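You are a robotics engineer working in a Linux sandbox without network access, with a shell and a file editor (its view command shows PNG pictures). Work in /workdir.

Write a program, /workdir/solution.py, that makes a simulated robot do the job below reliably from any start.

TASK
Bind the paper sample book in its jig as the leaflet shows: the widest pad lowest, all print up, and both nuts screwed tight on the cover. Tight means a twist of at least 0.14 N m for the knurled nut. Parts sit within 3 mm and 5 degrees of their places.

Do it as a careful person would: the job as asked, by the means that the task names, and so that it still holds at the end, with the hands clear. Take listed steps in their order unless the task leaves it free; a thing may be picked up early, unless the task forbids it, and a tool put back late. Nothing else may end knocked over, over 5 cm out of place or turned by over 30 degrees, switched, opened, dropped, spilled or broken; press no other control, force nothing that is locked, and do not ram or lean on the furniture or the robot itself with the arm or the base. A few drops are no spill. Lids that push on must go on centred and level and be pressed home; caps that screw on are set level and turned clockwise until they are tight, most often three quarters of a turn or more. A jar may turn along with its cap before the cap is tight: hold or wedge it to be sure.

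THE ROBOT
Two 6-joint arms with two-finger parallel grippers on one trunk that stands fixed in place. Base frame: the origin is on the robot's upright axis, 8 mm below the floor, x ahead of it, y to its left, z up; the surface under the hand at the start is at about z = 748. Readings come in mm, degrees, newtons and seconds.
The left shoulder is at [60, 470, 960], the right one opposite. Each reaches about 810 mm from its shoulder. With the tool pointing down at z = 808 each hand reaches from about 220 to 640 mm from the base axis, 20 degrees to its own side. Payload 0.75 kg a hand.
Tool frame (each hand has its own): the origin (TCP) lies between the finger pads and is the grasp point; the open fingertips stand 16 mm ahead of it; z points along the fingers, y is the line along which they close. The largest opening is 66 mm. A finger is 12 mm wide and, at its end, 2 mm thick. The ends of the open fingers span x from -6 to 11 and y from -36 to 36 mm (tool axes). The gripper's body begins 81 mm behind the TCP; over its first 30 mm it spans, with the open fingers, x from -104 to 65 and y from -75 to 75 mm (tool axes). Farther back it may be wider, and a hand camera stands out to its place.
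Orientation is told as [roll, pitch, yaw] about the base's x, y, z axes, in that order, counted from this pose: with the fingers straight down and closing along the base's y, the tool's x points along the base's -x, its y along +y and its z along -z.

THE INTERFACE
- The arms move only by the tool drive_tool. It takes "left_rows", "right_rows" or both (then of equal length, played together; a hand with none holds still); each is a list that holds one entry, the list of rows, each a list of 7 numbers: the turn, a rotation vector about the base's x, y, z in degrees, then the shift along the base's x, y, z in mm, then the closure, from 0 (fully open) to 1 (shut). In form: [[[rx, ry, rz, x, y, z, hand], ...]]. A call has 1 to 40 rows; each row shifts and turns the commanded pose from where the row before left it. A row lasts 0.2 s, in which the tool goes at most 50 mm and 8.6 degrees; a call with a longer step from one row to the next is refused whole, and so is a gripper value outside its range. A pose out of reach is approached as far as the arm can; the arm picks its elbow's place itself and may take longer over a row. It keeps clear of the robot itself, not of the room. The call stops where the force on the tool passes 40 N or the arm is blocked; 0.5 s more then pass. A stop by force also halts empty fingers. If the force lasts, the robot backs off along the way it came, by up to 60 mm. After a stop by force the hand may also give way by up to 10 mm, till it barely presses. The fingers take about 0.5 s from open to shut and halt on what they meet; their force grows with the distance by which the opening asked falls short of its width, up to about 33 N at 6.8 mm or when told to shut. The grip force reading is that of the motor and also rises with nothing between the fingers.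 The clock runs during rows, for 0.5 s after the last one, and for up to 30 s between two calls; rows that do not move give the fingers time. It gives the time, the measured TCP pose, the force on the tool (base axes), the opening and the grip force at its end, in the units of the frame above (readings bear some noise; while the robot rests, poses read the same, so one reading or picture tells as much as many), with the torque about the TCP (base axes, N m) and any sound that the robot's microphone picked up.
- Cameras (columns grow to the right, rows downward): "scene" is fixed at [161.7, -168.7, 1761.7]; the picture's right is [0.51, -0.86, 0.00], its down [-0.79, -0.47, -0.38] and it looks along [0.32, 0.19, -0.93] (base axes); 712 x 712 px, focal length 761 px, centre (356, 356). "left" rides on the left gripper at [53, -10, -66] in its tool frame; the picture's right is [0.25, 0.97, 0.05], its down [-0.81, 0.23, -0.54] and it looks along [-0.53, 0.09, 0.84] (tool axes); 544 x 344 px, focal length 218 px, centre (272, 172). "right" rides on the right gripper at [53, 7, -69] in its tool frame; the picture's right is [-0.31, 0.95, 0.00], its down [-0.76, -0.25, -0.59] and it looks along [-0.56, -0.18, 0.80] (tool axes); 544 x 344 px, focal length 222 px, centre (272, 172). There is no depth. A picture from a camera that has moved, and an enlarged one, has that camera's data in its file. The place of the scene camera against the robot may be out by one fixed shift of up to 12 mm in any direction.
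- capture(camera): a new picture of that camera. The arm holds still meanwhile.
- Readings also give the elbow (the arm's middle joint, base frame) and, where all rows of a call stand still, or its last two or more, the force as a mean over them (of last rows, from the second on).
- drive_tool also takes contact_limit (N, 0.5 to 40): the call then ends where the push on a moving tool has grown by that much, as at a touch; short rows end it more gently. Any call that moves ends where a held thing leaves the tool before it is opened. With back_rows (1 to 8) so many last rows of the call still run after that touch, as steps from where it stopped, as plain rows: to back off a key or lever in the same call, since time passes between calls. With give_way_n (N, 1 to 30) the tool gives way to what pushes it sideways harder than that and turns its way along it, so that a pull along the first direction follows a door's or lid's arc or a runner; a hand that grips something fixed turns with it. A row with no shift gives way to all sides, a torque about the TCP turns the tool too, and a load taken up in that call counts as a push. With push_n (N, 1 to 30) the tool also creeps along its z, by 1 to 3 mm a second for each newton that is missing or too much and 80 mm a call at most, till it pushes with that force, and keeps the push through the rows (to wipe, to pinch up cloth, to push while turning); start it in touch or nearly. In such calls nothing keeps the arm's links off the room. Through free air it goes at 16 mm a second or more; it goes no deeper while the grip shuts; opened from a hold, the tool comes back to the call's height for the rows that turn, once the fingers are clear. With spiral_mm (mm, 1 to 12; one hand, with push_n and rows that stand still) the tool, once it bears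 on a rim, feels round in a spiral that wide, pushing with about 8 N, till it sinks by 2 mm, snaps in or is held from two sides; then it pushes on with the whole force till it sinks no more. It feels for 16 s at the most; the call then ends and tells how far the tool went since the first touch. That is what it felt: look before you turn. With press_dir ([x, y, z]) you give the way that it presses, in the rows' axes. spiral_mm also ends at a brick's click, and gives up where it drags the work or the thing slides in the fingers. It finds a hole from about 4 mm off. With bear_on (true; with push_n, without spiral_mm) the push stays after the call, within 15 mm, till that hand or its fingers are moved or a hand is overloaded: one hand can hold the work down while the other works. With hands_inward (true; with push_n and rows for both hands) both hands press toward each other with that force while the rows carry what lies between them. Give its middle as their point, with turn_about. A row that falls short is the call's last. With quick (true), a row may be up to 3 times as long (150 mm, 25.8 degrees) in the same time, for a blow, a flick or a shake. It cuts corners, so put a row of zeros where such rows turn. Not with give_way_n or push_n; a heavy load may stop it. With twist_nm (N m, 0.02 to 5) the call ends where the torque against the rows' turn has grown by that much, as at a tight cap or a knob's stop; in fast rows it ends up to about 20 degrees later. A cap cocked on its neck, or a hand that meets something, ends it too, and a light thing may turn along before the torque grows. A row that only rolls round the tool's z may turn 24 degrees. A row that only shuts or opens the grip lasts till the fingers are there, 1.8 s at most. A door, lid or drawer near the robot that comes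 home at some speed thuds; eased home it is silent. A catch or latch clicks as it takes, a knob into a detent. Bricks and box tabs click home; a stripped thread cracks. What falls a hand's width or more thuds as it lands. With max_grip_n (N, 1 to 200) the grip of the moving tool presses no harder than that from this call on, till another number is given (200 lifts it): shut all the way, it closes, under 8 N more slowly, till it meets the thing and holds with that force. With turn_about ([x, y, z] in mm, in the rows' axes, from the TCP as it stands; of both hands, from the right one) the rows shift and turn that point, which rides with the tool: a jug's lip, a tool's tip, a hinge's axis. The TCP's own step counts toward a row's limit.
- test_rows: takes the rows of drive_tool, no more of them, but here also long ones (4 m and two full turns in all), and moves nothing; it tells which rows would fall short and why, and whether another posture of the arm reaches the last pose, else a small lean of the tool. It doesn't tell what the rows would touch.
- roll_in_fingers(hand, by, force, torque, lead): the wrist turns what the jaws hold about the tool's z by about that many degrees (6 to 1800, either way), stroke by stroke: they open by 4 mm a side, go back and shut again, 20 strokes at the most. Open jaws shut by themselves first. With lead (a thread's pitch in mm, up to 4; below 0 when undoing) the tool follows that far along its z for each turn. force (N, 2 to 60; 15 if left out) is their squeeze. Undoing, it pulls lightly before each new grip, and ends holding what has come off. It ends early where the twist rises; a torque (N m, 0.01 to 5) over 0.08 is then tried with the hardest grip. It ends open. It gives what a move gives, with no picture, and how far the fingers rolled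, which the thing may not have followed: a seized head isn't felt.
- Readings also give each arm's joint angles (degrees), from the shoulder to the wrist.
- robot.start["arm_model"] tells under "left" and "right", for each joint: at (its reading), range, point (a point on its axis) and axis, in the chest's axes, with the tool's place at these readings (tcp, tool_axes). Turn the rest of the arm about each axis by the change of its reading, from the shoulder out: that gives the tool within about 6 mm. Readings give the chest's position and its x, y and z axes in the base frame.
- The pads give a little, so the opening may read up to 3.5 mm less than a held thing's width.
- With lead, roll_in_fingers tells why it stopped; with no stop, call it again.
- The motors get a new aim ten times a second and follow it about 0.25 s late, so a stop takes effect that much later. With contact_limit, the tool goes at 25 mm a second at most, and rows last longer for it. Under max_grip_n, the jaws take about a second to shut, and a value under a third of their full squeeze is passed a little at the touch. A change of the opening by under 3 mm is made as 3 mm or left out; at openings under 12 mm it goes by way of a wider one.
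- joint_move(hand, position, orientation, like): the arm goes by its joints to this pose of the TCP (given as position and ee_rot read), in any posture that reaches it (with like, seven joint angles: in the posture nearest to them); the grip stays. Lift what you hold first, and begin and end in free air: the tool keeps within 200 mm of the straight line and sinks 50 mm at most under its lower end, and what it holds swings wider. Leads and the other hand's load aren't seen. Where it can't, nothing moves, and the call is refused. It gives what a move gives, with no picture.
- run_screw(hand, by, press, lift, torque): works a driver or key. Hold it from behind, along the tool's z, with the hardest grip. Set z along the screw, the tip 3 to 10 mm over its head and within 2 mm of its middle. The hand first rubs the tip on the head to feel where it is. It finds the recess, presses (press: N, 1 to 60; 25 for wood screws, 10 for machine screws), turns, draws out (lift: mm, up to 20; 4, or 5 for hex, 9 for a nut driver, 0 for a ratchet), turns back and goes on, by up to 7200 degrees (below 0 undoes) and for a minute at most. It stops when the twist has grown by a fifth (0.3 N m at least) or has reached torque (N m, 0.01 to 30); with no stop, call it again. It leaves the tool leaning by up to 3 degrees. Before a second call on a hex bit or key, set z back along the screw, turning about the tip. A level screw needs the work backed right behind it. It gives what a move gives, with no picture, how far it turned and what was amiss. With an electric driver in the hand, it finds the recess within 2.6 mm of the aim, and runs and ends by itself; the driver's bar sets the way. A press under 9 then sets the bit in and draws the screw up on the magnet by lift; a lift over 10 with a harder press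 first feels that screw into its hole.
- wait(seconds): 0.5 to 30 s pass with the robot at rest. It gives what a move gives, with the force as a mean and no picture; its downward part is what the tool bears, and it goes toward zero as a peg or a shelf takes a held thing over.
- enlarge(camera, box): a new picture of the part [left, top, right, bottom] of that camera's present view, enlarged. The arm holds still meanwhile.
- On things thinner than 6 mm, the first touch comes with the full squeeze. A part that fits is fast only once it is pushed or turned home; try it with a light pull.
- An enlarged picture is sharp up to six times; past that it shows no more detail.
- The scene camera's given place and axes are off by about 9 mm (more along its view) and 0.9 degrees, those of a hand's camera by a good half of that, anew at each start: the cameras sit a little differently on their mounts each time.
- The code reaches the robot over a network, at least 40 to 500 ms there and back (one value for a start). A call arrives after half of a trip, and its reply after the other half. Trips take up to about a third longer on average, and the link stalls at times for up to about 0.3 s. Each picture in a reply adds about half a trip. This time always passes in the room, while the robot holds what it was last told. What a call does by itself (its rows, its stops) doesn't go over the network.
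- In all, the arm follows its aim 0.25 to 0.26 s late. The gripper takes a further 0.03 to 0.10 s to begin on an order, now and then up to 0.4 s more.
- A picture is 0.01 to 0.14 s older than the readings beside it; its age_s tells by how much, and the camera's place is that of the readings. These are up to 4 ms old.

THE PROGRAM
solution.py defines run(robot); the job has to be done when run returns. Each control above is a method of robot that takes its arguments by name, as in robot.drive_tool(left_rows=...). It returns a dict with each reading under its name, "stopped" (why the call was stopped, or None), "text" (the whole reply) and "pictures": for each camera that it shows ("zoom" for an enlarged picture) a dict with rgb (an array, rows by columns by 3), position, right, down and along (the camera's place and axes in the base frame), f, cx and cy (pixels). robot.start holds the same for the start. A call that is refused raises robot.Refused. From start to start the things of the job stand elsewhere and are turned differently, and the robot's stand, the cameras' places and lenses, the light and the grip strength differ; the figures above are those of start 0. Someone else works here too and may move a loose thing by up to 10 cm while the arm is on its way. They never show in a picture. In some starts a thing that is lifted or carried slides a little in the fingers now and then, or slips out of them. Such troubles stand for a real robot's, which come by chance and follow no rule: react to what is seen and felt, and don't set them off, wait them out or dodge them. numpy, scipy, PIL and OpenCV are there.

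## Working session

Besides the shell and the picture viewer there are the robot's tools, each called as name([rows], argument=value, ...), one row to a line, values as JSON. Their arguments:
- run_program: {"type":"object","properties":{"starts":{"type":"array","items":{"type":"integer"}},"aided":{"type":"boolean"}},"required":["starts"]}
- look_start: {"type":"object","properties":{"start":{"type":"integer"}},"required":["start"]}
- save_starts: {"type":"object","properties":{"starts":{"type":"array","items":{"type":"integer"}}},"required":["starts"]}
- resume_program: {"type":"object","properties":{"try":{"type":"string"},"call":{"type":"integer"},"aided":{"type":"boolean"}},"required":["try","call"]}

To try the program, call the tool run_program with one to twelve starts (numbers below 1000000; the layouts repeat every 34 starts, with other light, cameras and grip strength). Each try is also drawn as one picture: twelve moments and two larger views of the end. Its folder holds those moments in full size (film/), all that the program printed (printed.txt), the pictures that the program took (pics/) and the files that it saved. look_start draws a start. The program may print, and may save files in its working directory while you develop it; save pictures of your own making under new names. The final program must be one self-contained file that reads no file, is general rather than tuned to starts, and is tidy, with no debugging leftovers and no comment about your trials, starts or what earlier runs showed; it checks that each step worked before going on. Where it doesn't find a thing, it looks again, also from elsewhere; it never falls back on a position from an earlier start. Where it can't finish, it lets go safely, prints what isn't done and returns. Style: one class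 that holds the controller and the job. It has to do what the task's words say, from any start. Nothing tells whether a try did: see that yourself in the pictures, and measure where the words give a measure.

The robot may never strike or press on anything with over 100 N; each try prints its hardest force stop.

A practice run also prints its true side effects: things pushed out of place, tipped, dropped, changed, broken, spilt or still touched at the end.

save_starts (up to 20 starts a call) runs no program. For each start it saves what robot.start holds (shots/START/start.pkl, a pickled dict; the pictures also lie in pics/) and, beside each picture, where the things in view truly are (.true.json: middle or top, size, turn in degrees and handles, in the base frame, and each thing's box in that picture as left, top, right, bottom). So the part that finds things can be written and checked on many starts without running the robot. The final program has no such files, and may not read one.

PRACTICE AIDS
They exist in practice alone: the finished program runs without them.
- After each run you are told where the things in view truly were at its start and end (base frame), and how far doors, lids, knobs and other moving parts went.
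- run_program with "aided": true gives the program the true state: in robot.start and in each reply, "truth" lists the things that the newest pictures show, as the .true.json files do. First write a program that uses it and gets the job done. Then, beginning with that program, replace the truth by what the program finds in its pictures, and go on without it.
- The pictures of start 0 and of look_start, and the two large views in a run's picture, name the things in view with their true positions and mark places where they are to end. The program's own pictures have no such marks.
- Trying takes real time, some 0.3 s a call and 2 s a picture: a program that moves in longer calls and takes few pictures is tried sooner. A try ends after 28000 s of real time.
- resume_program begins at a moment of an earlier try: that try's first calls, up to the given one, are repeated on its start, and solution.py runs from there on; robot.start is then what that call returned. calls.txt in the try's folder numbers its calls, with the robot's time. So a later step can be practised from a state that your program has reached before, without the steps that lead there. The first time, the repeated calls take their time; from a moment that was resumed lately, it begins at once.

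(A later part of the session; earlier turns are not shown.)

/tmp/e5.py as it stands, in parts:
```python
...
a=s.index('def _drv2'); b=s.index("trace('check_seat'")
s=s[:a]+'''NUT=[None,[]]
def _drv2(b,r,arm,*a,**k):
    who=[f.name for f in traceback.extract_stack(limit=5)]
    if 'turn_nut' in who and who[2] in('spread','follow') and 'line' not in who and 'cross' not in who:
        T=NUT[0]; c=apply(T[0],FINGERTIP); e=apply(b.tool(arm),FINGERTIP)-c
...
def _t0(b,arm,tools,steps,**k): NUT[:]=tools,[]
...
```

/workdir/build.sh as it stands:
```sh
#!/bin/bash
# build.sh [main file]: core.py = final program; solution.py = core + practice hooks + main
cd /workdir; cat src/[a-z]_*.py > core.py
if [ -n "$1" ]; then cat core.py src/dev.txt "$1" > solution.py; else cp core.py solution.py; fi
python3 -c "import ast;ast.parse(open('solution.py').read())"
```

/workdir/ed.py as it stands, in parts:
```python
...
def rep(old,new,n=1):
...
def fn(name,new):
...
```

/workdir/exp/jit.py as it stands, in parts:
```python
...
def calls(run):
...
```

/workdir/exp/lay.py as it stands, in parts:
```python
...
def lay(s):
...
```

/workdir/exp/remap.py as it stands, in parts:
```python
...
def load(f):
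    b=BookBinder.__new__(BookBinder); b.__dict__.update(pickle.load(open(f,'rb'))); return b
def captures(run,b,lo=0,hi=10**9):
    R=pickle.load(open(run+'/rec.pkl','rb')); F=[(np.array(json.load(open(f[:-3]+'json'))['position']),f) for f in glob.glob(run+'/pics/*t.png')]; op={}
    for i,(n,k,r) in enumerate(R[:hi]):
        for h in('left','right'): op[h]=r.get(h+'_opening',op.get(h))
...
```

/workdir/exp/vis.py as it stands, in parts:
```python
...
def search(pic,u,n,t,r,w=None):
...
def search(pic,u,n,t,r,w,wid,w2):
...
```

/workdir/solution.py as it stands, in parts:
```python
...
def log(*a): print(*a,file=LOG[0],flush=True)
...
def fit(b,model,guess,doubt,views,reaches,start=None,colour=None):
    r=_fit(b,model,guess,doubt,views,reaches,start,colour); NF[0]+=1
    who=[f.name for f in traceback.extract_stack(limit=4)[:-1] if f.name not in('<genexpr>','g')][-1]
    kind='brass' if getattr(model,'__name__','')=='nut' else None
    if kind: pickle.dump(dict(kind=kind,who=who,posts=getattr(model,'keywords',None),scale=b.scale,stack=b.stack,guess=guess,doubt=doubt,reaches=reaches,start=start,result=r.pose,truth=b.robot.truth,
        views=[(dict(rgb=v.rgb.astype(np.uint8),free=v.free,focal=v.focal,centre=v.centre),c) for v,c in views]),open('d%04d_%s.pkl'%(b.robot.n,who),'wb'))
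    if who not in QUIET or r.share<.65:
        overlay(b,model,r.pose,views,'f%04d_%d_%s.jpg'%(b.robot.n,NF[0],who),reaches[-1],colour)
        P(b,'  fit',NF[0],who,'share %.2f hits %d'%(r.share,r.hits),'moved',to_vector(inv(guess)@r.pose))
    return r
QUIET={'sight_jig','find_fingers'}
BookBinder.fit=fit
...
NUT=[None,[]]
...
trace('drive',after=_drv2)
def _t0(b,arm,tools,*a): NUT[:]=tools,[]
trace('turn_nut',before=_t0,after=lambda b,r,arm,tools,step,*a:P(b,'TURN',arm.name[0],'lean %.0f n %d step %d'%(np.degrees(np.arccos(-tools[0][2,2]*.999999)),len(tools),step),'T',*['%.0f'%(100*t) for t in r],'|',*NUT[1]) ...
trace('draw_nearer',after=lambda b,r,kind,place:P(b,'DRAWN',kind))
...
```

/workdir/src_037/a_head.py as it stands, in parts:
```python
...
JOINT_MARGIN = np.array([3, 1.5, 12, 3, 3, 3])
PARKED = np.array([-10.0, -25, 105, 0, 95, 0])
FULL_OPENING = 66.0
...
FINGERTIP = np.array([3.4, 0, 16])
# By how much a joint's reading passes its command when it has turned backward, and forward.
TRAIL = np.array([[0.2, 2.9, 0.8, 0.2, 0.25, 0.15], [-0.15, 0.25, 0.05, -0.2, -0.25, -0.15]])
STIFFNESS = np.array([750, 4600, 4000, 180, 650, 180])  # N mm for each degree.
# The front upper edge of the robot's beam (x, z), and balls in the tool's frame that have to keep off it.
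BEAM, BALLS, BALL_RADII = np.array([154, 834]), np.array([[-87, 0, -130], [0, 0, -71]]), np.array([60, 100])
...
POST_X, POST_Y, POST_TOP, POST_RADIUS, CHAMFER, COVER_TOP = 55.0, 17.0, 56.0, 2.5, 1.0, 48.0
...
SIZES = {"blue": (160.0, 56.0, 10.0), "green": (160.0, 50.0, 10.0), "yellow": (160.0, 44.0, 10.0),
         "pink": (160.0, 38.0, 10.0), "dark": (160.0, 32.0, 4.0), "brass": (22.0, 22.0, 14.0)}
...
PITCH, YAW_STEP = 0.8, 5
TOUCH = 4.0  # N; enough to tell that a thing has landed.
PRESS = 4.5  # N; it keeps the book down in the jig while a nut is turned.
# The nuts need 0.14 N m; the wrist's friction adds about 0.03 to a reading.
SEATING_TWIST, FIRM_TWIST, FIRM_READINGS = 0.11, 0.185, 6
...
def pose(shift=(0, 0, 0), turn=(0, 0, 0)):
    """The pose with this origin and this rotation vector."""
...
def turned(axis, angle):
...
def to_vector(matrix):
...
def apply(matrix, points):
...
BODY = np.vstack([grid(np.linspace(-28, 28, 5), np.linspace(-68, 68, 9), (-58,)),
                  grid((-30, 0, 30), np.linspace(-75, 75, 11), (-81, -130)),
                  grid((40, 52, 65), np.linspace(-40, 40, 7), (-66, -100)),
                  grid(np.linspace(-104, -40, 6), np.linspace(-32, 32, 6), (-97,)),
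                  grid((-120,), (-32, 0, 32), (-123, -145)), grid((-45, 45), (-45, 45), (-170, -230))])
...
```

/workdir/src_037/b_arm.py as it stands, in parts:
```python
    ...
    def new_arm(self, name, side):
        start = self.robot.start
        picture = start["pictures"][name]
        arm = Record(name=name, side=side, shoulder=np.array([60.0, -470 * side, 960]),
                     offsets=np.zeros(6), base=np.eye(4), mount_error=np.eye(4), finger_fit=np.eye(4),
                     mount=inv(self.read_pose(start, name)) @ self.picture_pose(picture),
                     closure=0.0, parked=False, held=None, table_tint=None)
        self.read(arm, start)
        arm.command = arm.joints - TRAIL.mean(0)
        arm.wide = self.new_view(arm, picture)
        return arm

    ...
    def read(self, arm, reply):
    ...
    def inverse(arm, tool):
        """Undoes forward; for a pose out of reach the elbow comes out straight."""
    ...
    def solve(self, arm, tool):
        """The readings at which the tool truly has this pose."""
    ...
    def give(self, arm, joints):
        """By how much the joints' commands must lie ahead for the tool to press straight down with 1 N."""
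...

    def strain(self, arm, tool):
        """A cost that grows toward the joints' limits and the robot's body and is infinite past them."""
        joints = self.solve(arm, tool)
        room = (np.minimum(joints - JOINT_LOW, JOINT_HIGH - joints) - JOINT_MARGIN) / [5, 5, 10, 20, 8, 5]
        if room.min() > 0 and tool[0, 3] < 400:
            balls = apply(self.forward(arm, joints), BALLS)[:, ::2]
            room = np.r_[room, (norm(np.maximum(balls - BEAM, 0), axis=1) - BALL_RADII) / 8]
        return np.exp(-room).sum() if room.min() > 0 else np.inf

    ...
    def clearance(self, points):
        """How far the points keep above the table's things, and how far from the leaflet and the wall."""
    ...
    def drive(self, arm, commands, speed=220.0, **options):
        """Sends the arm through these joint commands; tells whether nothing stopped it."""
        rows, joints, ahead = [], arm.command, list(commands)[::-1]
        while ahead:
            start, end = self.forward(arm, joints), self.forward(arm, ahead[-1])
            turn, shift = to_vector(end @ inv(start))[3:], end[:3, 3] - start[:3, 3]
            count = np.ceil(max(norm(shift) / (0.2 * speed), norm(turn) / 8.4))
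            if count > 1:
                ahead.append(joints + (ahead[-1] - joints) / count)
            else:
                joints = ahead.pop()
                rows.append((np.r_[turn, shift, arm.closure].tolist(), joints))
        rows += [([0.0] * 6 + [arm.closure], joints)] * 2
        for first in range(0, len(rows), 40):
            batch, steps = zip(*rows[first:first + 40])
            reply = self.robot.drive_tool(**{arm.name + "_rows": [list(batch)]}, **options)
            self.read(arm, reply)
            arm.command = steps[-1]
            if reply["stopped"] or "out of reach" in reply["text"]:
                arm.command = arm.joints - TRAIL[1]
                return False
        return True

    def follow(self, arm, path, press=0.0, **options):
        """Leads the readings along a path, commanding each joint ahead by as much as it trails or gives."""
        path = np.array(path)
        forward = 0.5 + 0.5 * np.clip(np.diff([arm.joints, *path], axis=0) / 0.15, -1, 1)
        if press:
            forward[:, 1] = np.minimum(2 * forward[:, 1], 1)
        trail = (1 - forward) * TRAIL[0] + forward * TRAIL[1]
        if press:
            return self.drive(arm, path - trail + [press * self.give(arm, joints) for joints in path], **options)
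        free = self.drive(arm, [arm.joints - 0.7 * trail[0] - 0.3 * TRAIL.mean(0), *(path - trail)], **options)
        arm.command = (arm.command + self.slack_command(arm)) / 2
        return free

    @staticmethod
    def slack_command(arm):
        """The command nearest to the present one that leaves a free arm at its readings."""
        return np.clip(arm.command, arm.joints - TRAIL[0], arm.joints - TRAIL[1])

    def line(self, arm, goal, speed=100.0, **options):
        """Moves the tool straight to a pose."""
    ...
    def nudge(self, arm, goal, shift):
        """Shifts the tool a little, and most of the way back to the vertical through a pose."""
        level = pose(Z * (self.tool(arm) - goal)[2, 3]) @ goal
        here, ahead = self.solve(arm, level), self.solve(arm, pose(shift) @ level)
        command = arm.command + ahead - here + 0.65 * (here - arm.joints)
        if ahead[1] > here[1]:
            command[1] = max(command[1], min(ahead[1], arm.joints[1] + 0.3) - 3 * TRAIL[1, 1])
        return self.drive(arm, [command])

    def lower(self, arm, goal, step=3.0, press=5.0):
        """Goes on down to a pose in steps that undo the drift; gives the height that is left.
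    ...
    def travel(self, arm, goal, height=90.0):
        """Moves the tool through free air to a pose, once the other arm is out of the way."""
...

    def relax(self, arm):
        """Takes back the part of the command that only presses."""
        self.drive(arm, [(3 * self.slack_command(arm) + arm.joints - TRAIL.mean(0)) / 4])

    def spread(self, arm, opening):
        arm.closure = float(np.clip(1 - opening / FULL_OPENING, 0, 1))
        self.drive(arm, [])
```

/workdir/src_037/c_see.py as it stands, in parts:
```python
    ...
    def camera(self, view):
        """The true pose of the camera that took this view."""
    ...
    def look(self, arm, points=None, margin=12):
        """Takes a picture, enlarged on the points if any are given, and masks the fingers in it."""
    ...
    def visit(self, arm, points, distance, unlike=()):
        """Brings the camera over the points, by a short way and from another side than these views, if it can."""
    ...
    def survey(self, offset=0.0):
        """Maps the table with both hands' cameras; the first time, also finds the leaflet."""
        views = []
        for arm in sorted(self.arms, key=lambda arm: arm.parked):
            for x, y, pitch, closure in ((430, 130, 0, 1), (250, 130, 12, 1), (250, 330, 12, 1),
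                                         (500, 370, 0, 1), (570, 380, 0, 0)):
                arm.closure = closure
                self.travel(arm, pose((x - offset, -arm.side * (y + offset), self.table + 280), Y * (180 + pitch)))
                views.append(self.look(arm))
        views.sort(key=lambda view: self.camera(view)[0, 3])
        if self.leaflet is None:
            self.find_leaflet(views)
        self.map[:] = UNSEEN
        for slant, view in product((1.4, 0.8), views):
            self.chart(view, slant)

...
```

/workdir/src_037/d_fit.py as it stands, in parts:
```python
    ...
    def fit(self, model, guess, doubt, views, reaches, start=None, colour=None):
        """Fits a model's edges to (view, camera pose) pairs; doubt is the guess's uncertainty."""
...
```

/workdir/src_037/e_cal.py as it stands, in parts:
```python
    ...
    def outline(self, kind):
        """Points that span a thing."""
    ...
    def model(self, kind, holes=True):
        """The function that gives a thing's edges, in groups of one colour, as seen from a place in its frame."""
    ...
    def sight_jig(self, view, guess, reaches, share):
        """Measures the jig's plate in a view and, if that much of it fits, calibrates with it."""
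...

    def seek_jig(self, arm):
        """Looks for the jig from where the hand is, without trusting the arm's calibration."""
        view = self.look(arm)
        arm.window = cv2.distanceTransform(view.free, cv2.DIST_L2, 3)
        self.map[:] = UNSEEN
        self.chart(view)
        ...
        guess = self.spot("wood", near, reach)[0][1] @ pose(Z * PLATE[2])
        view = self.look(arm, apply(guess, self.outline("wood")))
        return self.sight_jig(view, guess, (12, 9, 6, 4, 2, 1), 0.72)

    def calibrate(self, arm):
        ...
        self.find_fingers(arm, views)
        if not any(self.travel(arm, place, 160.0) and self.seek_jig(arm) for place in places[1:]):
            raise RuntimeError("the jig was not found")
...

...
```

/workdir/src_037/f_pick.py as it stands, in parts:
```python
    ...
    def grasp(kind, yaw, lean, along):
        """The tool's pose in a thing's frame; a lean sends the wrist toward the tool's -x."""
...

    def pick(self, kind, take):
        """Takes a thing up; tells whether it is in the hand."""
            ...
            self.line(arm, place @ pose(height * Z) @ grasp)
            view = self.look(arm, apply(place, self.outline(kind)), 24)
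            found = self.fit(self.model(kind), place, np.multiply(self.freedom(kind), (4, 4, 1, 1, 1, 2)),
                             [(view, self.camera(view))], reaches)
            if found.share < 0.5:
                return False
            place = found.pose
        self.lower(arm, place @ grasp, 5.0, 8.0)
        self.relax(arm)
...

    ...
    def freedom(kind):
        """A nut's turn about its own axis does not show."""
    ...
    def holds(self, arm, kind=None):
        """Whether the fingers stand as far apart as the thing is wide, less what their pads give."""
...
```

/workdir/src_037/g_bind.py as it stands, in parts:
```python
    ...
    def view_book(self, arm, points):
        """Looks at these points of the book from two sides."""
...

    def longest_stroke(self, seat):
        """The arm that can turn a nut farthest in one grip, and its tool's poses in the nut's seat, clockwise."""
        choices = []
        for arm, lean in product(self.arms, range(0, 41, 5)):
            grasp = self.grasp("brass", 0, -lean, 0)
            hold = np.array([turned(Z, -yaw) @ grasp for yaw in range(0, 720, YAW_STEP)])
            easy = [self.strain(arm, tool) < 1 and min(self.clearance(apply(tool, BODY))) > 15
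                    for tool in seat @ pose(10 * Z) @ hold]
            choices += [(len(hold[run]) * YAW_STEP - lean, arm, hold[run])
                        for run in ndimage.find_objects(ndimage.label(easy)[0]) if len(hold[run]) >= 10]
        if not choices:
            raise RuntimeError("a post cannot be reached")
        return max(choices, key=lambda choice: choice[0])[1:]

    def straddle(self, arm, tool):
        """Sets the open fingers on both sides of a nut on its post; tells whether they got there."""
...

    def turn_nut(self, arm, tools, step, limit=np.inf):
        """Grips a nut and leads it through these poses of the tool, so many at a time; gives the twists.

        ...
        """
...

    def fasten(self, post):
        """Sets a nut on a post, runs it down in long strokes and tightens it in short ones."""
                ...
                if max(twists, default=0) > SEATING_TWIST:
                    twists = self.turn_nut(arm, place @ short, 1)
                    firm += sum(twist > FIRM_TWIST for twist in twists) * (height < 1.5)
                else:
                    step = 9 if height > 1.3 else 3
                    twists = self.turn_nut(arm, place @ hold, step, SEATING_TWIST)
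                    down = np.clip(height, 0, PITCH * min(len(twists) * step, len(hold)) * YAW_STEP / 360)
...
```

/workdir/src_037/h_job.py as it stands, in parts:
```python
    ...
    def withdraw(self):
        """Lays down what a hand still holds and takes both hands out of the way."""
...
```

```bash
cd /workdir; cat > exp/lay2.py <<'E'
from lay import *
for s in range(34):
    b,P=lay(s)
    if not b: continue
    b.stack=48; o=[]
    for p in (-55,55):
        seat=b.seat('brass',p); arm=min(b.arms,key=lambda a:norm(a.shoulder-seat[:3,3])); w=[]
        for lean in range(0,41,5):
            hold=np.array([turned(Z,-yaw)@b.grasp('brass',0,-lean,0) for yaw in range(0,720,5)]); T=seat@pose(10*Z)@hold
            ok=np.array([b.strain(arm,t)<1 and min(b.clearance(apply(t,BODY)))>15 for t in T]); q3=np.array([b.solve(arm,t)[2] for t in T])
            f=lambda m:max([r[0].stop-r[0].start for r in ndimage.find_objects(ndimage.label(m)[0])]+[0])*5
            w.append('%d/%d/%d'%(f(ok),f(ok&(q3>38)),f(ok&(q3>45))))
        o.append('%s%.0f '%(arm.name[0],norm((arm.shoulder-seat[:3,3])[:2]))+(' '.join(w) if int(w[0].split('/')[2])<150 else w[0]))
    print(s,' | '.join(o).replace('0/0/0','-'))
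E
export PYTHONPATH=$PYTHONPATH:exp; time python3 exp/lay2.py
```

```text
0 l599 - 115/50/0 150/130/90 160/145/120 160/150/140 160/155/140 160/160/150 160/160/150 75/75/70 | r554 340/340/340
1 l621 - - 6- 110/95/65 125/115/100 135/130/115 140/135/125 140/140/130 65/65/65 | r558 340/340/340
2 l602 - 85/0/0 140/120/80 150/140/115 155/150/130 160/150/140 160/155/145 160/155/145 75/70/70 | r546 345/345/345
3 l493 340/340/340 | l572 340/340/340
4 l573 340/340/340 | r539 345/345/345
5 l546 345/345/345 | l613 - - 100/70/0 130/110/90 140/130/110 140/140/120 150/140/130 150/150/140 70/70/65
6 l583 335/105/0 235/190/115 200/185/150 190/180/160 185/175/160 180/175/165 180/175/165 175/175/165 80/75/75 | r571 340/340/340
7 l563 340/340/340 | r620 - - 65/20/0 110/100/70 130/120/100 135/130/115 140/135/125 140/140/130 70/70/65
9 l560 340/340/340 | r613 - - 100/75/0 125/115/90 135/135/115 145/135/125 145/145/135 145/145/135 65/65/65
10 l498 340/340/340 | l577 340/340/60 305/245/170 225/205/175 205/195/175 195/190/175 190/185/170 185/180/170 180/180/170 80/75/75
11 l548 340/340/340 | r564 340/340/340
12 l620 - - 6- 110/95/65 125/115/100 135/130/115 140/135/125 140/140/130 145/140/135 | r630 - - - 85/65/0 105/95/75 125/115/100 125/125/115 135/130/120 135/135/125
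13 l610 - - 110/85/0 130/120/95 140/135/120 150/140/130 150/145/135 150/150/140 70/70/65 | r588 120/5/0 195/155/65 185/165/135 180/170/150 180/170/155 175/170/155 175/170/160 170/170/160 75/75/70
14 l538 340/340/340 | l616 - - 90/65/0 120/110/85 135/125/110 140/135/125 145/140/130 145/145/135 65/65/60
15 l559 340/340/340 | l632 - - - 75/50/0 105/95/70 115/110/95 125/120/110 130/125/115 135/130/125
16 l607 - - 120/100/50 140/130/105 150/140/125 150/150/130 150/150/140 155/150/140 70/70/65 | r615 - - 90/60/0 120/110/80 140/130/110 140/140/120 150/140/130 150/140/130 70/70/65
17 l613 - - 100/80/0 130/120/90 140/130/110 140/140/130 150/140/130 150/150/140 70/70/65 | r580 335/335/0 270/225/150 215/195/165 200/190/165 195/185/170 185/180/170 185/180/165 180/175/165 75/75/70
18 l623 - - 3- 100/80/50 120/110/90 130/120/110 135/130/120 140/135/130 140/140/130 | r560 340/340/340
19 l590 85/0/0 180/140/30 180/160/130 180/160/140 175/170/150 170/170/150 170/170/160 170/170/160 75/75/70 | r637 - - - 60/20/0 90/80/60 110/100/90 120/115/100 130/120/110 130/130/120
20 r626 - - - 95/75/35 115/105/85 125/120/105 135/125/115 135/135/125 135/135/125 | r545 345/345/345
21 l503 345/345/345 | l582 340/340/0 250/210/140 210/190/160 200/185/165 190/180/165 185/180/170 180/180/170 180/175/165 75/75/70
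22 l549 340/340/340 | l616 - - 85/55/0 120/105/75 135/125/105 140/135/125 145/135/125 145/145/135 70/70/65
23 l568 345/345/345 | r625 - - 25/0/0 95/85/45 120/110/90 130/125/110 135/130/120 135/135/125 140/135/130
24 l634 - - - 70/50/0 100/90/70 120/110/95 125/120/110 130/130/120 130/130/120 | r565 340/340/340
25 l612 - - 100/75/0 130/115/90 140/130/115 145/140/125 145/145/135 150/145/135 70/70/65 | r577 335/335/65 305/255/175 225/205/175 205/195/175 195/190/175 195/185/175 185/185/175 185/175/170 75/75/70
26 l592 6- 175/135/25 175/160/125 175/165/145 175/165/150 170/165/155 170/165/155 165/165/155 70/70/65 | r575 340/340/130 320/285/200 240/220/190 210/200/180 200/195/180 190/190/180 190/185/175 180/180/170 75/75/70
27 r584 340/120/0 235/195/120 200/185/150 190/180/160 185/180/160 180/175/165 180/175/165 175/170/165 75/75/70 | r505 340/340/340
28 l584 335/100/0 230/185/115 200/185/145 190/175/155 185/175/160 180/175/165 175/175/165 175/175/165 75/75/70 | r607 - - 125/100/45 140/125/105 145/140/125 155/145/135 155/150/135 155/150/145 70/70/65
29 l619 - - 65/0/0 115/95/65 125/115/100 135/125/115 140/135/125 145/135/130 145/145/135 | r604 - 55/0/0 130/105/65 145/135/110 155/145/125 155/145/135 155/155/145 155/155/145 70/70/65
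30 l671 - - - - - 45/35/0 75/70/55 90/85/75 95/95/85 | r629 - - - 85/65/0 110/100/80 125/115/105 125/125/115 135/130/120 135/135/125
31 r585 335/85/0 225/180/105 195/180/145 190/175/155 185/175/160 180/175/160 175/175/165 175/170/165 75/75/70 | r505 340/340/340
32 l597 - 135/85/0 155/135/105 165/155/125 165/155/140 165/155/145 165/160/145 165/165/155 75/75/70 | r565 340/340/340
33 l620 - - 6- 110/95/65 125/120/100 135/130/115 140/135/125 140/140/130 145/140/130 | r629 - - - 85/65/0 110/100/80 125/115/105 130/125/115 135/130/120 135/135/125
real	0m15.204s
user	0m15.208s
sys	0m0.157s
```

```bash
cd /workdir; cat > /tmp/e1.py <<'E'
from ed import *
rep('''# By how much a joint's reading passes its command when it has turned backward, and forward.
TRAIL = np.array([[0.2, 2.9, 0.8, 0.2, 0.25, 0.15], [-0.15, 0.25, 0.05, -0.2, -0.25, -0.15]])
STIFFNESS = np.array([750, 4600, 4000, 180, 650, 180])  # N mm for each degree.
''','''# By how much a joint's reading passes its command when it has turned backward, and forward;
# the arm's weight adds as much as these loads at the tool would (N).
TRAIL = np.array([[0.11, 0.34, 0.66, 0.1, 0.15, 0.13], [-0.14, -0.33, 0.05, -0.1, -0.16, -0.13]])
WEIGHT = np.array([[0, 20, 0, 0.5, 0.6, 0], [0, 5, 0, 0.5, 0.6, 0]])
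START_TRAIL = np.array([0, 0.88, 0.32, 0, 0, 0])
TRAIL_DOUBT = np.array([0.14, 0.4, 0.5, 0.18, 0.3, 0.24])
STIFFNESS = np.array([750, 4600, 4000, 180, 650, 180])  # N mm for each degree.
# How far the commanded pose may be off after a stop, and how far it may creep from move to move.
COMMAND_DOUBT, COMMAND_CREEP = np.array([2, 2, 4, 0.4, 0.4, 0.3]), np.array([0.6, 0.6, 0.6, 0.02, 0.02, 0.05])
''')
rep('''        arm.command = arm.joints - TRAIL.mean(0)
''','''        arm.command, arm.doubt = arm.joints - START_TRAIL, np.diag(COMMAND_DOUBT ** 2)
''')
rep('''                arm.command = arm.joints - TRAIL[1]
''','''                arm.command, arm.doubt = arm.joints - self.trail(arm, arm.joints)[1], np.diag(COMMAND_DOUBT ** 2)
''')
rep('''    def strain(self, arm, tool):''','''    def trail(self, arm, joints, press=0.0):
        """By how much the readings pass the commands, for joints that turn backward and forward."""
        return TRAIL + (WEIGHT - press) * self.give(arm, joints)

    def strain(self, arm, tool):''')
fn('follow','''
    def follow(self, arm, path, press=0.0, **options):
        """Leads the readings along a path, commanding each joint ahead by as much as it trails or gives."""
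        path, expected = np.array(path), arm.joints
        most, least = np.swapaxes([self.trail(arm, joints, press) for joints in path], 0, 1)
        forward = 0.5 + 0.5 * np.clip(np.diff([arm.joints, *path], axis=0) / 0.15, -1, 1)
        if press:
            forward[:, 1] = np.minimum(2 * forward[:, 1], 1)
        trail = most + forward * (least - most)
        if press:
            return self.drive(arm, path - trail, **options)
        for low, high in zip(path - trail + least, path - trail + most):
            expected = np.clip(expected, low, high)
        taut = arm.joints - 0.7 * trail[0] - 0.15 * (most + least)[0]
        free = self.drive(arm, [taut, *(path - trail)], **options)
        if free:
            self.anchor(arm, arm.joints - expected)
        return free
''')
fn('slack_command','''
    def anchor(self, arm, surprise):
        """The commanded pose cannot be read; a Kalman filter infers it from where a free arm comes to rest."""
        start = self.forward(arm, arm.command)

        def change(error):
            return self.inverse(arm, pose(error[:3]) @ start @ pose(turn=error[3:])) - self.inverse(arm, start)

        slope = np.transpose([change(0.01 * step) / 0.01 for step in np.eye(6)])
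        doubt = arm.doubt + np.diag(COMMAND_CREEP ** 2)
        gain = doubt @ slope.T @ inv(slope @ doubt @ slope.T + np.diag(TRAIL_DOUBT ** 2))
        arm.command, arm.doubt = arm.command + change(gain @ surprise), doubt - gain @ slope @ doubt
''')
rep("- 3 * TRAIL[1, 1])","- 0.75)")
fn('relax','''
    def relax(self, arm):
        """Takes back the part of the command that only presses."""
        most, least = self.trail(arm, arm.joints)
        self.drive(arm, [arm.joints - 0.75 * np.clip(arm.joints - arm.command, least, most) - (least + most) / 8])
''')
rep('''            view = self.look(arm, apply(place, self.outline(kind)), 24)
            found = self.fit(self.model(kind), place, np.multiply(self.freedom(kind), (4, 4, 1, 1, 1, 2)),
                             [(view, self.camera(view))], reaches)
            if found.share < 0.5:
                return False
            place = found.pose
''','''            place = self.glance(arm, kind, place, (4, 4, 1, 1, 1, 2), reaches)
            if place is None:
                return False
''')
rep('''    def pick(self, kind, take):''','''    def glance(self, arm, kind, place, doubt, reaches):
        """The pose of a thing as a hand sees it from close above, or None if it is not at this place."""
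        view = self.look(arm, apply(place, self.outline(kind)), 24)
        found = self.fit(self.model(kind), place, np.multiply(self.freedom(kind), doubt), [(view, self.camera(view))], reaches)
        return found.pose if found.share > 0.5 else None

    def pick(self, kind, take):''')
fn('longest_stroke','''
    def longest_stroke(self, seat):
        """The arm that can turn a nut farthest in one grip, and its grasps in the nut's seat, clockwise."""
        choices = []
        for arm, lean in product(self.arms, range(0, 41, 5)):
            grasp = self.grasp("brass", 0, -lean, 0)
            hold = np.array([turned(Z, -yaw) @ grasp for yaw in range(0, 720, YAW_STEP)])
            easy = [self.strain(arm, tool) < 1 and self.solve(arm, tool)[2] > STEADY_ELBOW
                    and min(self.clearance(apply(tool, BODY))) > 15 for tool in seat @ pose(10 * Z) @ hold]
            choices += [(len(hold[run]) * YAW_STEP - 2.5 * lean, arm, hold[run])
                        for run in ndimage.find_objects(ndimage.label(easy)[0]) if len(hold[run]) >= 10]
        if not choices:
            raise RuntimeError("a post cannot be reached")
        return max(choices, key=lambda choice: choice[0])[1:]
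''')
rep('''PARKED =''','''STEADY_ELBOW = 40.0  # With a straighter elbow the tool's height wavers.
PARKED =''')
fn('straddle','''
    def straddle(self, arm, nut, grasp):
        """Sets the open fingers on both sides of a nut on its post; gives its pose as seen, or None."""
        arm.closure = 1 - (SIZES["brass"][1] * self.scale + 14) / FULL_OPENING
        for _ in range(4):
            self.travel(arm, pose(24 * Z) @ nut @ grasp)
            seen = self.glance(arm, "brass", nut, (3, 3, 0.2, 0.05, 0.05, 1), (5, 3, 1.5, 1))
            if seen is not None:
                tool = seen @ grasp
                self.line(arm, pose(13 * Z) @ tool)
                if -4 < self.lower(arm, pose(0.5 * Z) @ tool, 3.5) < 1 and norm((self.tool(arm) - tool)[:2, 3]) < 2.2:
                    return seen
        return None
''')
fn('turn_nut','''
    def turn_nut(self, arm, nut, hold, step, limit=np.inf):
        """Grips a nut and turns it through these grasps, so many at a time; gives the twists.

        It ends early where the twist passes the limit or the fingers slide off their place.
        """
        nut = self.straddle(arm, nut, hold[0])
        if nut is None:
            return []
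        opening, twists, shift = arm.opening, [], np.zeros(3)
        self.spread(arm, 0)
        held = inv(self.tool(arm)) @ nut
        held[1, 3] = 0
        tools = nut @ hold[1:] @ inv(held @ hold[0])
        for part in np.split(tools, range(step, len(tools), step)) if self.holds(arm, "brass") else ():
            free = self.follow(arm, [self.solve(arm, pose(shift) @ tool) for tool in part], PRESS)
            twists.append(-arm.torque / part[-1][2, 2])
            drift = (self.tool(arm) - part[-1]) @ held[:, 3]
            shift[:2] -= drift[:2] / 2
            if not (free and twists[-1] < limit and norm(drift[:2]) < 3.5 and -4 < drift[2] < 2
                    and self.holds(arm, "brass")):
                break
        self.spread(arm, opening)
        return twists
''')
rep("self.turn_nut(arm, place @ short, 1)","self.turn_nut(arm, place, short, 1)")
rep("self.turn_nut(arm, place @ hold, step, SEATING_TWIST)","self.turn_nut(arm, place, hold, step, SEATING_TWIST)")
rep("step = 9 if height > 1.3 else 3","step = 5 if height > 1.3 else 3")
rep("PRESS = 4.5","PRESS = 5.5")
# hooks
rep("def _t0(b,arm,tools,*a): NUT[:]=tools,[]","def _t0(b,arm,nut,hold,*a): NUT[:]=nut@hold,[]\ntrace('straddle',after=lambda b,r,arm,nut,grasp:(NUT[1].append('seen %s'%(None if r is None else (r-nut)[:3,3].round(1))),r is None or NUT.__setitem__(0,[r@grasp])))")
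rep("after=lambda b,r,arm,tools,step,*a:P(b,'TURN'","after=lambda b,r,arm,nut,tools,step,*a:P(b,'TURN'")
rep("QUIET={'sight_jig','find_fingers'}","QUIET={'sight_jig','find_fingers','straddle'}")
rep("traceback.extract_stack(limit=4)[:-1] if f.name not in('<genexpr>','g')]","traceback.extract_stack(limit=5)[:-1] if f.name not in('<genexpr>','g','glance')]")
rep("    if kind: pickle.dump","    if kind and (who!='straddle' or r.share<.65): pickle.dump")
rep("    b.__dict__.update(pickle.load(open(f,'rb')))\n","    b.__dict__.update(pickle.load(open(f,'rb')))\n    for a in b.arms:\n        if not hasattr(a,'doubt'): a.doubt=np.diag(COMMAND_DOUBT**2)*4\n")
E
python3 /tmp/e1.py 2>&1 | tail -3 || true; PYTHONPATH=$PYTHONPATH:/workdir python3 -c "print(1)"; ls runs/037_start14/state* runs/037_start2/state*; grep -n "def anchor" src/*
```

```text
1
runs/037_start14/state0082.pkl
runs/037_start14/state0214.pkl
runs/037_start14/state0278.pkl
runs/037_start14/state0333.pkl
runs/037_start14/state0387.pkl
runs/037_start14/state0486.pkl
runs/037_start14/state0747.pkl
runs/037_start14/state0928.pkl
runs/037_start2/state0083.pkl
runs/037_start2/state0176.pkl
runs/037_start2/state0238.pkl
runs/037_start2/state0330.pkl
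runs/037_start2/state0389.pkl
runs/037_start2/state0461.pkl
runs/037_start2/state0602.pkl
src/b_arm.py:173:    def anchor(self, arm, surprise):
```

```bash
cd /workdir; python3 - <<'E'
import glob,re,numpy as np
np.set_printoptions(precision=2,suppress=True,linewidth=200)
D={}
for f in glob.glob('runs/03[5-7]_*/log.txt'):
    L=open(f).read().split('\n')
    for i,l in enumerate(L):
        m=re.search(r'SEAT (\w+) \[(.*)\]',l)
        if m: D.setdefault(m[1],[]).append([float(x) for x in m[2].split()]+[float(re.search(r'share (\S+)',L[i-1])[1])])
for k,v in D.items(): v=np.sort(v,0); print(k,len(v),v[0],v[1],v[-1],sep='\n  ')
E
cat > /tmp/e2.py <<'E'
from ed import *
rep('''    def seek_jig(self, arm):
        """Looks for the jig from where the hand is, without trusting the arm's calibration."""''','''    def seek_jig(self, arm, again=False):
        """Looks for the jig without trusting the arm's calibration; again means from over it, too, if need be."""''')
rep('''        view = self.look(arm, apply(guess, self.outline("wood")))
        return self.sight_jig(view, guess, (12, 9, 6, 4, 2, 1), 0.72)
''','''        plate = apply(guess, self.outline("wood"))
        if self.sight_jig(self.look(arm, plate), guess, (12, 9, 6, 4, 2, 1), 0.72):
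            return True
        return again and self.visit(arm, plate, 280) and self.seek_jig(arm)
''')
rep("and self.seek_jig(arm) for place","and self.seek_jig(arm, True) for place")
E
PYTHONPATH=$PYTHONPATH:/workdir python3 /tmp/e2.py
```

```text
blue
  11
  [-1.15 -1.05 -0.11 -1.69 -0.37 -0.11  0.88]
  [-0.49 -0.71  0.07 -1.17 -0.16 -0.09  0.88]
  [1.53 1.57 1.94 0.66 0.45 0.52 0.93]
green
  11
  [-1.34 -0.31 -0.06 -0.42 -0.37 -0.56  0.85]
  [-1.21 -0.19 -0.03 -0.31 -0.21 -0.46  0.85]
  [1.13 1.47 1.17 1.07 0.56 0.23 0.93]
yellow
  11
  [-1.36 -0.8   0.11 -1.02 -0.15 -0.2   0.86]
  [-0.87 -0.69  0.23 -0.92 -0.11 -0.15  0.9 ]
  [1.08 1.65 0.83 0.93 0.26 0.22 0.94]
pink
  11
  [-1.49 -0.82 -0.12 -0.84 -0.13 -0.17  0.84]
  [-1.41 -0.05  0.18 -0.79 -0.11 -0.14  0.89]
  [1.27 1.28 0.82 1.01 0.22 0.26 0.94]
dark
  11
  [-1.41 -0.51 -3.5  -0.97 -0.24 -0.17  0.68]
  [-0.9  -0.34 -0.17 -0.33 -0.17 -0.11  0.82]
  [1.09 1.87 0.76 1.12 0.14 0.34 0.93]
brass
  68
  [-1.21 -0.54 -0.88 -2.05 -2.01 -0.03  0.73]
  [-1.2  -0.53 -0.8  -1.71 -1.61 -0.02  0.78]
  [0.67 1.46 5.66 2.69 2.01 0.04 1.  ]
```

```bash
cd /workdir; cat > /tmp/e3.py <<'E'
from ed import *
fn('check_seat','''
    def check_seat(self, arm, kind, post=0.0):
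        """The pose of a thing on the posts, or None if it is not there."""
        seat = self.seat(kind, post)
        guess = seat @ pose(Z * 3 * (kind == "brass"))
        views = self.view_book(arm, apply(guess, self.outline(kind)))
        found = self.fit(self.model(kind), guess, np.multiply(self.freedom(kind), (2, 2, 4, 3, 3, 2)), views, (5, 3, 2, 1))
        seated = (np.abs(to_vector(inv(seat @ pose(3 * Z)) @ found.pose)) < (3.2, 3.2, 5, 8, 8, 3)).all()
        return found.pose if seated and found.share > 0.5 else None
''')
E
PYTHONPATH=$PYTHONPATH:/workdir python3 /tmp/e3.py
cat > exp/m70.py <<'E'
RESUME=('037_start14',747)
def main(b): b.fasten(POST_X); b.withdraw()
E
./build.sh exp/m70.py
```

```text
(no output)
```

resume_program(try="037_start14", call=747, aided=true)

```text
start 14: the program ran to its end; ended at 2016 s after 389 calls; force stops 0; side effects: none; picture: runs/038_start14/film.png
truly, at the start (base frame, mm): sample pad middle [417.0, -177.0, 747.0], turned -138.0 degrees; sample pad middle [343.0, 295.0, 748.0], turned -31.0 degrees; sample pad middle [520.0, 397.0, 748.0], turned -134.0 degrees; sample pad middle [403.0, -43.0, 741.0], turned 13.0 degrees; front cover middle [561.0, 12.0, 733.0], turned 80.0 degrees; knurled nut middle [642.0, -197.0, 738.0], turned 154.0 degrees; knurled nut middle [593.0, -121.0, 738.0], turned 1.0 degrees; horn piece middle [551.0, -671.0, 766.0], turned -51.0 degrees; dinosaur skull middle [487.0, -593.0, 761.0], turned -51.0 degrees; neck frill middle [558.0, -585.0, 778.0], turned -51.0 degrees; small leg frame middle [605.0, -546.0, 793.0], turned -51.0 degrees; paper rest middle [436.0, 344.0, 737.0], turned -97.0 degrees; leg holder middle [582.0, -565.0, 740.0], turned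 -51.0 degrees; back board middle [473.0, 84.0, 766.0], turned -84.0 degrees; large leg frame middle [652.0, -508.0, 798.0], turned -51.0 degrees; leaflet middle [722.0, 119.0, 871.0], turned -83.0 degrees
truly, at the end (base frame, mm): sample pad middle [473.0, 84.0, 748.0], turned -84.0 degrees; sample pad middle [476.0, 84.0, 757.0], turned -84.0 degrees; sample pad middle [478.0, 85.0, 766.0], turned -84.0 degrees; sample pad middle [482.0, 85.0, 776.0], turned -84.0 degrees; front cover middle [484.0, 86.0, 782.0], turned -84.0 degrees; knurled nut middle [495.0, 34.0, 791.0], turned 65.0 degrees; knurled nut middle [484.0, 137.0, 791.0], turned 53.0 degrees; dinosaur skull middle [487.0, -593.0, 761.0], turned -51.0 degrees; rocket fin middle [265.0, 724.0, 758.0], turned -84.0 degrees; rocket fin middle [312.0, 730.0, 758.0], turned -84.0 degrees; neck frill middle [558.0, -585.0, 778.0], turned -51.0 degrees; paper rest middle [437.0, 344.0, 737.0], turned -97.0 degrees; fin holder middle [241.0, 722.0, 737.0], turned -84.0 degrees; small leg frame middle [605.0, -546.0, 793.0], turned -51.0 degrees
```

```bash
cd /workdir; python3 summ.py 038; grep -E "TURN|SEAT brass|FASTENED" runs/038_start14/log.txt | sed 's/ T-\?0\.[0-9]*//g' | cut -c1-260
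```

```text
14 | br r30 e25 t18/0 pk28 OK [1136 2016s] e
[801 1419s] SEAT brass [ 0.65  0.14  3.73 -2.1  -3.24 -0.02]
[816 1453s] TURN l lean 25 n 26 step 5 T 1 2 5 1 6 | seen [ 1.3  0.5 -0. ] [1.2 0.5 -2.1 F5] [-0.1 0.0 -2.2 F1] [-0.3 -0.4 -2.3 F2] [0.1 -1.4 -2.7 F8] [-0.4 -1.5 -2.7 F6] [0.0 -1.2 -2.9 F9] [1.3 3.2 -10.3 F3]
[829 1478s] TURN l lean 25 n 26 step 5 T -1 2 3 2 6 | seen [ 1.5  0.6 -0.1] [-0.9 0.4 0.4 F3] [-2.4 0.7 0.2 F1] [-2.3 0.7 0.3 F0] [-2.1 0.7 0.0 F6] [-1.1 0.7 -0.3 F8] [0.3 0.4 -0.2 F8] [3.8 7.9 -9.6 F4]
[843 1504s] TURN l lean 25 n 26 step 5 T -6 6 -0 2 2 | seen [ 1.7  1.1 -0. ] [-0.3 -0.0 -0.5 F3] [-2.6 -0.1 -0.1 F1] [-2.5 -0.2 -0.3 F0] [-1.7 0.1 -1.0 F7] [-1.5 -0.0 -1.4 F9] [-0.7 0.0 -1.4 F8] [1.3 5.6 -9.6 F4]
[858 1533s] TURN l lean 25 n 26 step 5 T -10 -2 1 2 -3 | seen [ 1.1  1.1 -0.1] [-0.3 -1.0 -0.9 F3] [-2.1 0.2 -0.7 F0] [-2.0 0.7 -1.2 F-1] [-1.4 0.9 -1.3 F8] [-0.8 1.1 -1.4 F8] [0.4 0.7 -1.5 F9] [2.4 5.5 -9.5 F5]
[872 1559s] TURN l lean 25 n 26 step 5 T -6 -1 -2 1 1 | seen [ 1.6  1.2 -0. ] [-1.1 0.2 -1.1 F2] [-2.9 0.1 -0.7 F1] [-2.8 0.2 -0.5 F-0] [-1.6 0.2 -1.7 F7] [-1.7 0.2 -2.1 F6] [-1.1 0.1 -2.1 F8] [0.5 5.0 -9.0 F5]
[880 1576s] SEAT brass [-0.12  0.27  2.4  -0.36 -0.02 -0.01]
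[894 1602s] TURN l lean 25 n 26 step 5 T -5 -11 -1 -3 3 | seen [ 0.6  0.3 -0.1] [0.0 -0.7 -0.7 F6] [-2.3 -0.2 0.2 F1] [-1.9 0.4 -0.1 F-0] [-0.9 0.5 -0.9 F6] [-0.5 0.3 -1.1 F8] [0.1 0.2 -1.2 F9] [0.9 4.5 -8.8 F4]
[922 1648s] TURN l lean 25 n 26 step 5 T -12 4 6 -7 -0 | seen [ 0.7  0.2 -0. ] [-1.5 0.1 -1.7 F0] [-2.1 0.5 -1.6 F-0] [-2.1 0.8 -1.9 F-2] [-1.5 0.9 -2.4 F6] [-1.0 0.9 -2.3 F6] [-0.2 0.9 -2.6 F9] [0.7 4.4 -8.4 F5]
[931 1665s] TURN l lean 25 n 26 step 5 T -8 11 | seen [ 0.6  0.4 -0.1] [0.8 -0.1 1.0 F1] [-0.0 -0.2 0.6 F-0] [-0.9 -0.2 1.0 F-0] [-2.4 1.6 -1.7 F-2]
[949 1689s] TURN l lean 25 n 10 step 1 T -2 -3 -9 -2 -1 7 8 -1 0 | seen [ 0.  0. -0.] [-0.2 0.6 -1.8 F4] [-0.4 0.6 -1.8 F6] [-0.7 0.7 -1.8 F5] [-0.6 0.7 -1.9 F4] [-0.5 0.7 -2.0 F7] [-0.5 0.7 -2.0 F5] [-0.3 0.8 -2.1 F7] [-0.3 0.8 -2.1 F7] [0.0 0.9 -2.0 F7] [-0.
[962 1714s] TURN l lean 25 n 26 step 5 T -8 -3 7 4 2 | seen [ 0.1  0.3 -0.2] [-1.5 -0.2 -0.1 F1] [-2.5 0.4 -0.0 F-1] [-2.4 0.6 -0.1 F-2] [-0.9 1.1 -0.8 F7] [-0.8 1.5 -1.1 F6] [0.3 1.2 -1.0 F7] [0.4 5.4 -7.8 F4]
[970 1731s] SEAT brass [-0.38 -0.38  1.76 -0.88 -0.2  -0.01]
[992 1768s] TURN l lean 25 n 26 step 5 T -10 -2 6 4 2 | seen [ 0.7  0.1 -0.2] [0.2 0.0 -0.8 F2] [-1.8 0.5 0.1 F-1] [-1.9 0.2 0.1 F-3] [-0.6 0.1 -1.1 F5] [-0.3 0.2 -1.1 F6] [0.1 0.0 -1.6 F8] [0.8 3.9 -8.1 F5]
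[1006 1795s] TURN l lean 25 n 26 step 5 T -10 -2 -2 0 -1 | seen [ 0.8 -0.2 -0.1] [0.2 -0.8 -0.1 F3] [-1.7 0.4 0.9 F1] [-0.9 0.8 -0.3 F0] [-0.2 0.5 -0.4 F8] [-0.2 0.7 -0.6 F7] [0.6 0.4 -0.6 F9] [1.3 4.0 -7.7 F5]
[1024 1826s] TURN l lean 25 n 26 step 3 T -5 -7 -1 -2 0 0 -1 4 2 | seen [ 1.3 -0.1 -0.2] [0.8 -0.6 -0.1 F4] [-1.7 -0.6 0.4 F1] [-0.9 0.5 -0.3 F0] [-0.8 0.3 -0.7 F1] [-0.4 -0.1 -0.9 F5] [0.6 -0.6 -0.7 F8] [0.4 -0.6 -0.7 F7] [0.7 -0.4 -0.9 F9] [0.7 -0.4 -0.7 F9]
[1043 1858s] TURN l lean 25 n 26 step 3 T -8 7 -1 -7 -1 2 8 7 3 | seen [ 1.8 -0.4 -0.2] [-0.2 -0.4 -0.5 F2] [-2.0 -0.0 -0.6 F1] [-1.9 0.4 -0.5 F0] [-1.9 0.8 -0.7 F0] [-1.0 0.9 -1.0 F5] [-0.4 0.7 -0.7 F8] [0.0 0.3 -1.3 F8] [0.4 0.1 -1.1 F10] [0.6 0.4 -1.0 F9] [
[1070 1902s] TURN l lean 25 n 26 step 3 T -8 -2 0 -3 5 0 2 7 -1 | seen [ 2.1 -0.9 -0.1] [0.3 0.2 -0.1 F6] [-1.1 0.4 -0.3 F0] [-1.2 0.4 -0.1 F1] [-1.0 0.5 -0.3 F0] [-0.4 -0.1 -0.8 F7] [-0.5 -0.3 -0.9 F9] [0.1 -0.2 -0.7 F9] [0.2 -0.4 -1.0 F10] [0.3 -0.6 -0.8 F10
[1078 1919s] SEAT brass [ 0.95  0.85  0.23 -0.99 -0.69 -0.01]
[1095 1948s] TURN l lean 25 n 26 step 3 T -7 2 -2 10 3 9 8 4 5 | seen [ 0.7  0.2 -0.1] [-0.3 0.1 -1.6 F2] [-2.0 0.6 -1.2 F1] [-2.0 0.4 -1.5 F2] [-1.7 0.4 -1.5 F2] [-1.3 0.4 -1.7 F5] [-0.8 0.3 -1.7 F10] [-0.7 0.5 -2.0 F9] [-0.2 0.6 -2.0 F10] [0.2 0.4 -2.2 F10] 
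[1109 1973s] TURN l lean 25 n 26 step 3 T 1 1 2 -1 4 11 | seen [ 0.6  0.2 -0.2] [-1.2 1.1 0.9 F2] [-2.8 1.1 1.3 F0] [-2.6 1.1 0.9 F0] [-2.4 1.6 0.6 F1] [-1.4 1.0 0.5 F4] [-0.9 0.8 0.5 F9] [-0.2 0.9 0.3 F8] [-0.9 2.9 -6.3 F4]
[1128 1999s] TURN l lean 25 n 10 step 1 T 8 25 17 25 31 31 28 22 16 | seen [ 0.1  0.2 -0.1] [-0.7 0.9 -2.8 F2] [-1.2 1.1 -2.9 F7] [-1.1 1.3 -3.0 F8] [-1.0 1.3 -3.1 F8] [-1.0 1.5 -3.1 F6] [-1.0 1.3 -3.3 F9] [-1.0 1.3 -3.4 F8] [-0.6 1.2 -3.7 F8] [-0.8 1.7 -3.8 F
[1135 2009s] SEAT brass [ 0.   -0.36 -0.39 -0.5   0.07  0.01]
[1135 2009s] FASTENED 55.0
```

```bash
cd /workdir; cat > exp/tq.py <<'E'
from jit import *
S=[c for r in sorted(glob.glob('runs/037_*')) for c in calls(r)]
Fr=[c for c in S if c.op>60 and len(c.rows)>6]
loc=lambda c,v:c.T1[:3,:3].T@np.array(v)
M=np.array([loc(c,c.F) for c in Fr]); T=np.array([loc(c,c.Tq) for c in Fr])
W=np.linalg.lstsq(M,T,rcond=None)[0]; print(W*1000,T.std(0),(T-M@W).std(0))
def est(c):
    t=c.T1[:3,:3]@(loc(c,c.Tq)-loc(c,c.F)@W); return -loc(c,c.Tq)[2]/-c.T1[2,2],c.Tq[2],t[2]
for lo,hi in((0,5),(5,17),(17,45)):
    G=[c for c in Fr if lo<=np.degrees(np.arccos(-c.T1[2,2]))<hi]; print('free',lo,len(G),np.std([est(c) for c in G],0)*100)
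G=[c for c in calls('runs/038_start14') if 17<c.op<22 and abs(c.rows[:,2].sum())>3 and c.h=='left']
print((np.array([est(c) for c in G]).T*100).round().astype(int))
E
export PYTHONPATH=$PYTHONPATH:exp; python3 exp/tq.py
```

```text
[[ 0.91 -9.99 -0.25]
 [13.8   0.4   0.2 ]
 [-3.    0.5  -0.12]] [0.11 0.1  0.03] [0.1  0.1  0.03]
free 0 114 [2.35 2.41 2.42]
free 5 239 [2.59 3.08 3.  ]
free 17 523 [3.96 6.97 6.28]
[[  1   2   5   1   6  -1   2   3   2   6  -6   6   0   2   2 -10  -2   1   2  -3  -6  -1  -2   1   1  -5 -11  -1  -3   3 -12   4   6  -7   0  -8  11  -2  -3  -9  -2  -1   7   8  -1   0  -8  -3   7
    4   2 -10  -2   6   4   2 -10  -2  -2   0  -1  -5  -7  -1  -2   0   0  -1   4   2  -8   7  -1  -7  -1   2   8   7   3  -8  -2   0  -3   5   0   2   7  -1  -7   2  -2  10   3   9   8   4   5   1
    1   2  -1   3  11   8  24  17  25  31  31  28  22  16]
 [  7   6   7   7   9   6   5   4   9   8   6   7   1   6   8   2   1   4   9  -4   8   6   3  12   8   5  -1   6   6   9   4   4   7   5   9   4   5   0   4   2   8   6  12   9   7   6   4   3   6
    8   8   2   5   6   8  10   4   3   1   8   6  10   6   7   6   5   7   7  11   9   5   9   4   1   1   5   8  12   9   6   8   5   2   4   4   8  10   4   8   8   4   6   1  11   9   6  10   5
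    7   5   2   5  14  13  18  20  27  30  28  30  25  18]
 [  4   4   7   4   2  -1   2   4   5   2  -1   4   1   2   2  -5  -1   3   6  -9   1   2   3   9   2  -1  -4   5   2   3  -3   2   7   2   3  -3   1   0   4   1   8   6  11   7   5   2  -2  -1   6
    6   3  -6   2   6   5   4  -3   0   0   5   0   3  -1   4   6   4   5   3   6   2  -3   4   0   1   1   2   4   6   2  -2   2   2   2   3   1   3   4  -3   2   4   1   6   1   8   4   0   3  -1
    2   2   2   5  11  13  18  20  25  28  27  28  22  14]]
```

```bash
cd /workdir; cat > /tmp/e4.py <<'E'
from ed import *
rep('''START_TRAIL =''','''RELIEF = np.array([[1, 1.6, 1, 1, 1, 1], [1, 0.95, 1, 1, 1, 1]])  # Pressing down also eases the shoulder's friction.
START_TRAIL =''')
rep("(WEIGHT - press) *","(WEIGHT - press * RELIEF) *")
rep('''        opening, twists, shift = arm.opening, [], np.zeros(3)''','''        closure, twists, shift = arm.closure, [], np.zeros(3)''')
rep('''        self.spread(arm, opening)
        return twists''','''        arm.closure = closure
        self.follow(arm, [arm.joints], PRESS / 4)
        return twists''')
E
PYTHONPATH=$PYTHONPATH:/workdir python3 /tmp/e4.py; ./build.sh exp/m70.py
```

```text
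(no output)
```

resume_program(try="037_start14", call=747, aided=true)

```text
start 14: the program ran to its end; ended at 1989 s after 382 calls; force stops 0; side effects: none; picture: runs/039_start14/film.png
truly, at the start (base frame, mm): sample pad middle [417.0, -177.0, 747.0], turned -138.0 degrees; sample pad middle [343.0, 295.0, 748.0], turned -31.0 degrees; sample pad middle [520.0, 397.0, 748.0], turned -134.0 degrees; sample pad middle [403.0, -43.0, 741.0], turned 13.0 degrees; front cover middle [561.0, 12.0, 733.0], turned 80.0 degrees; knurled nut middle [642.0, -197.0, 738.0], turned 154.0 degrees; knurled nut middle [593.0, -121.0, 738.0], turned 1.0 degrees; horn piece middle [551.0, -671.0, 766.0], turned -51.0 degrees; dinosaur skull middle [487.0, -593.0, 761.0], turned -51.0 degrees; neck frill middle [558.0, -585.0, 778.0], turned -51.0 degrees; small leg frame middle [605.0, -546.0, 793.0], turned -51.0 degrees; paper rest middle [436.0, 344.0, 737.0], turned -97.0 degrees; leg holder middle [582.0, -565.0, 740.0], turned -51.0 degrees; back board middle [473.0, 84.0, 766.0], turned -84.0 degrees; large leg frame middle [652.0, -508.0, 798.0], turned -51.0 degrees; leaflet middle [722.0, 119.0, 871.0], turned -83.0 degrees
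truly, at the end (base frame, mm): sample pad middle [474.0, 84.0, 748.0], turned -84.0 degrees; sample pad middle [476.0, 84.0, 757.0], turned -84.0 degrees; sample pad middle [479.0, 85.0, 766.0], turned -84.0 degrees; sample pad middle [482.0, 85.0, 776.0], turned -84.0 degrees; front cover middle [484.0, 85.0, 782.0], turned -84.0 degrees; knurled nut middle [495.0, 34.0, 791.0], turned 13.0 degrees; knurled nut middle [484.0, 137.0, 791.0], turned 53.0 degrees; dinosaur skull middle [487.0, -593.0, 761.0], turned -51.0 degrees; rocket fin middle [265.0, 724.0, 758.0], turned -84.0 degrees; rocket fin middle [312.0, 730.0, 758.0], turned -84.0 degrees; neck frill middle [558.0, -585.0, 778.0], turned -51.0 degrees; paper rest middle [437.0, 344.0, 737.0], turned -97.0 degrees; fin holder middle [241.0, 722.0, 737.0], turned -84.0 degrees; small leg frame middle [605.0, -546.0, 793.0], turned -51.0 degrees
```

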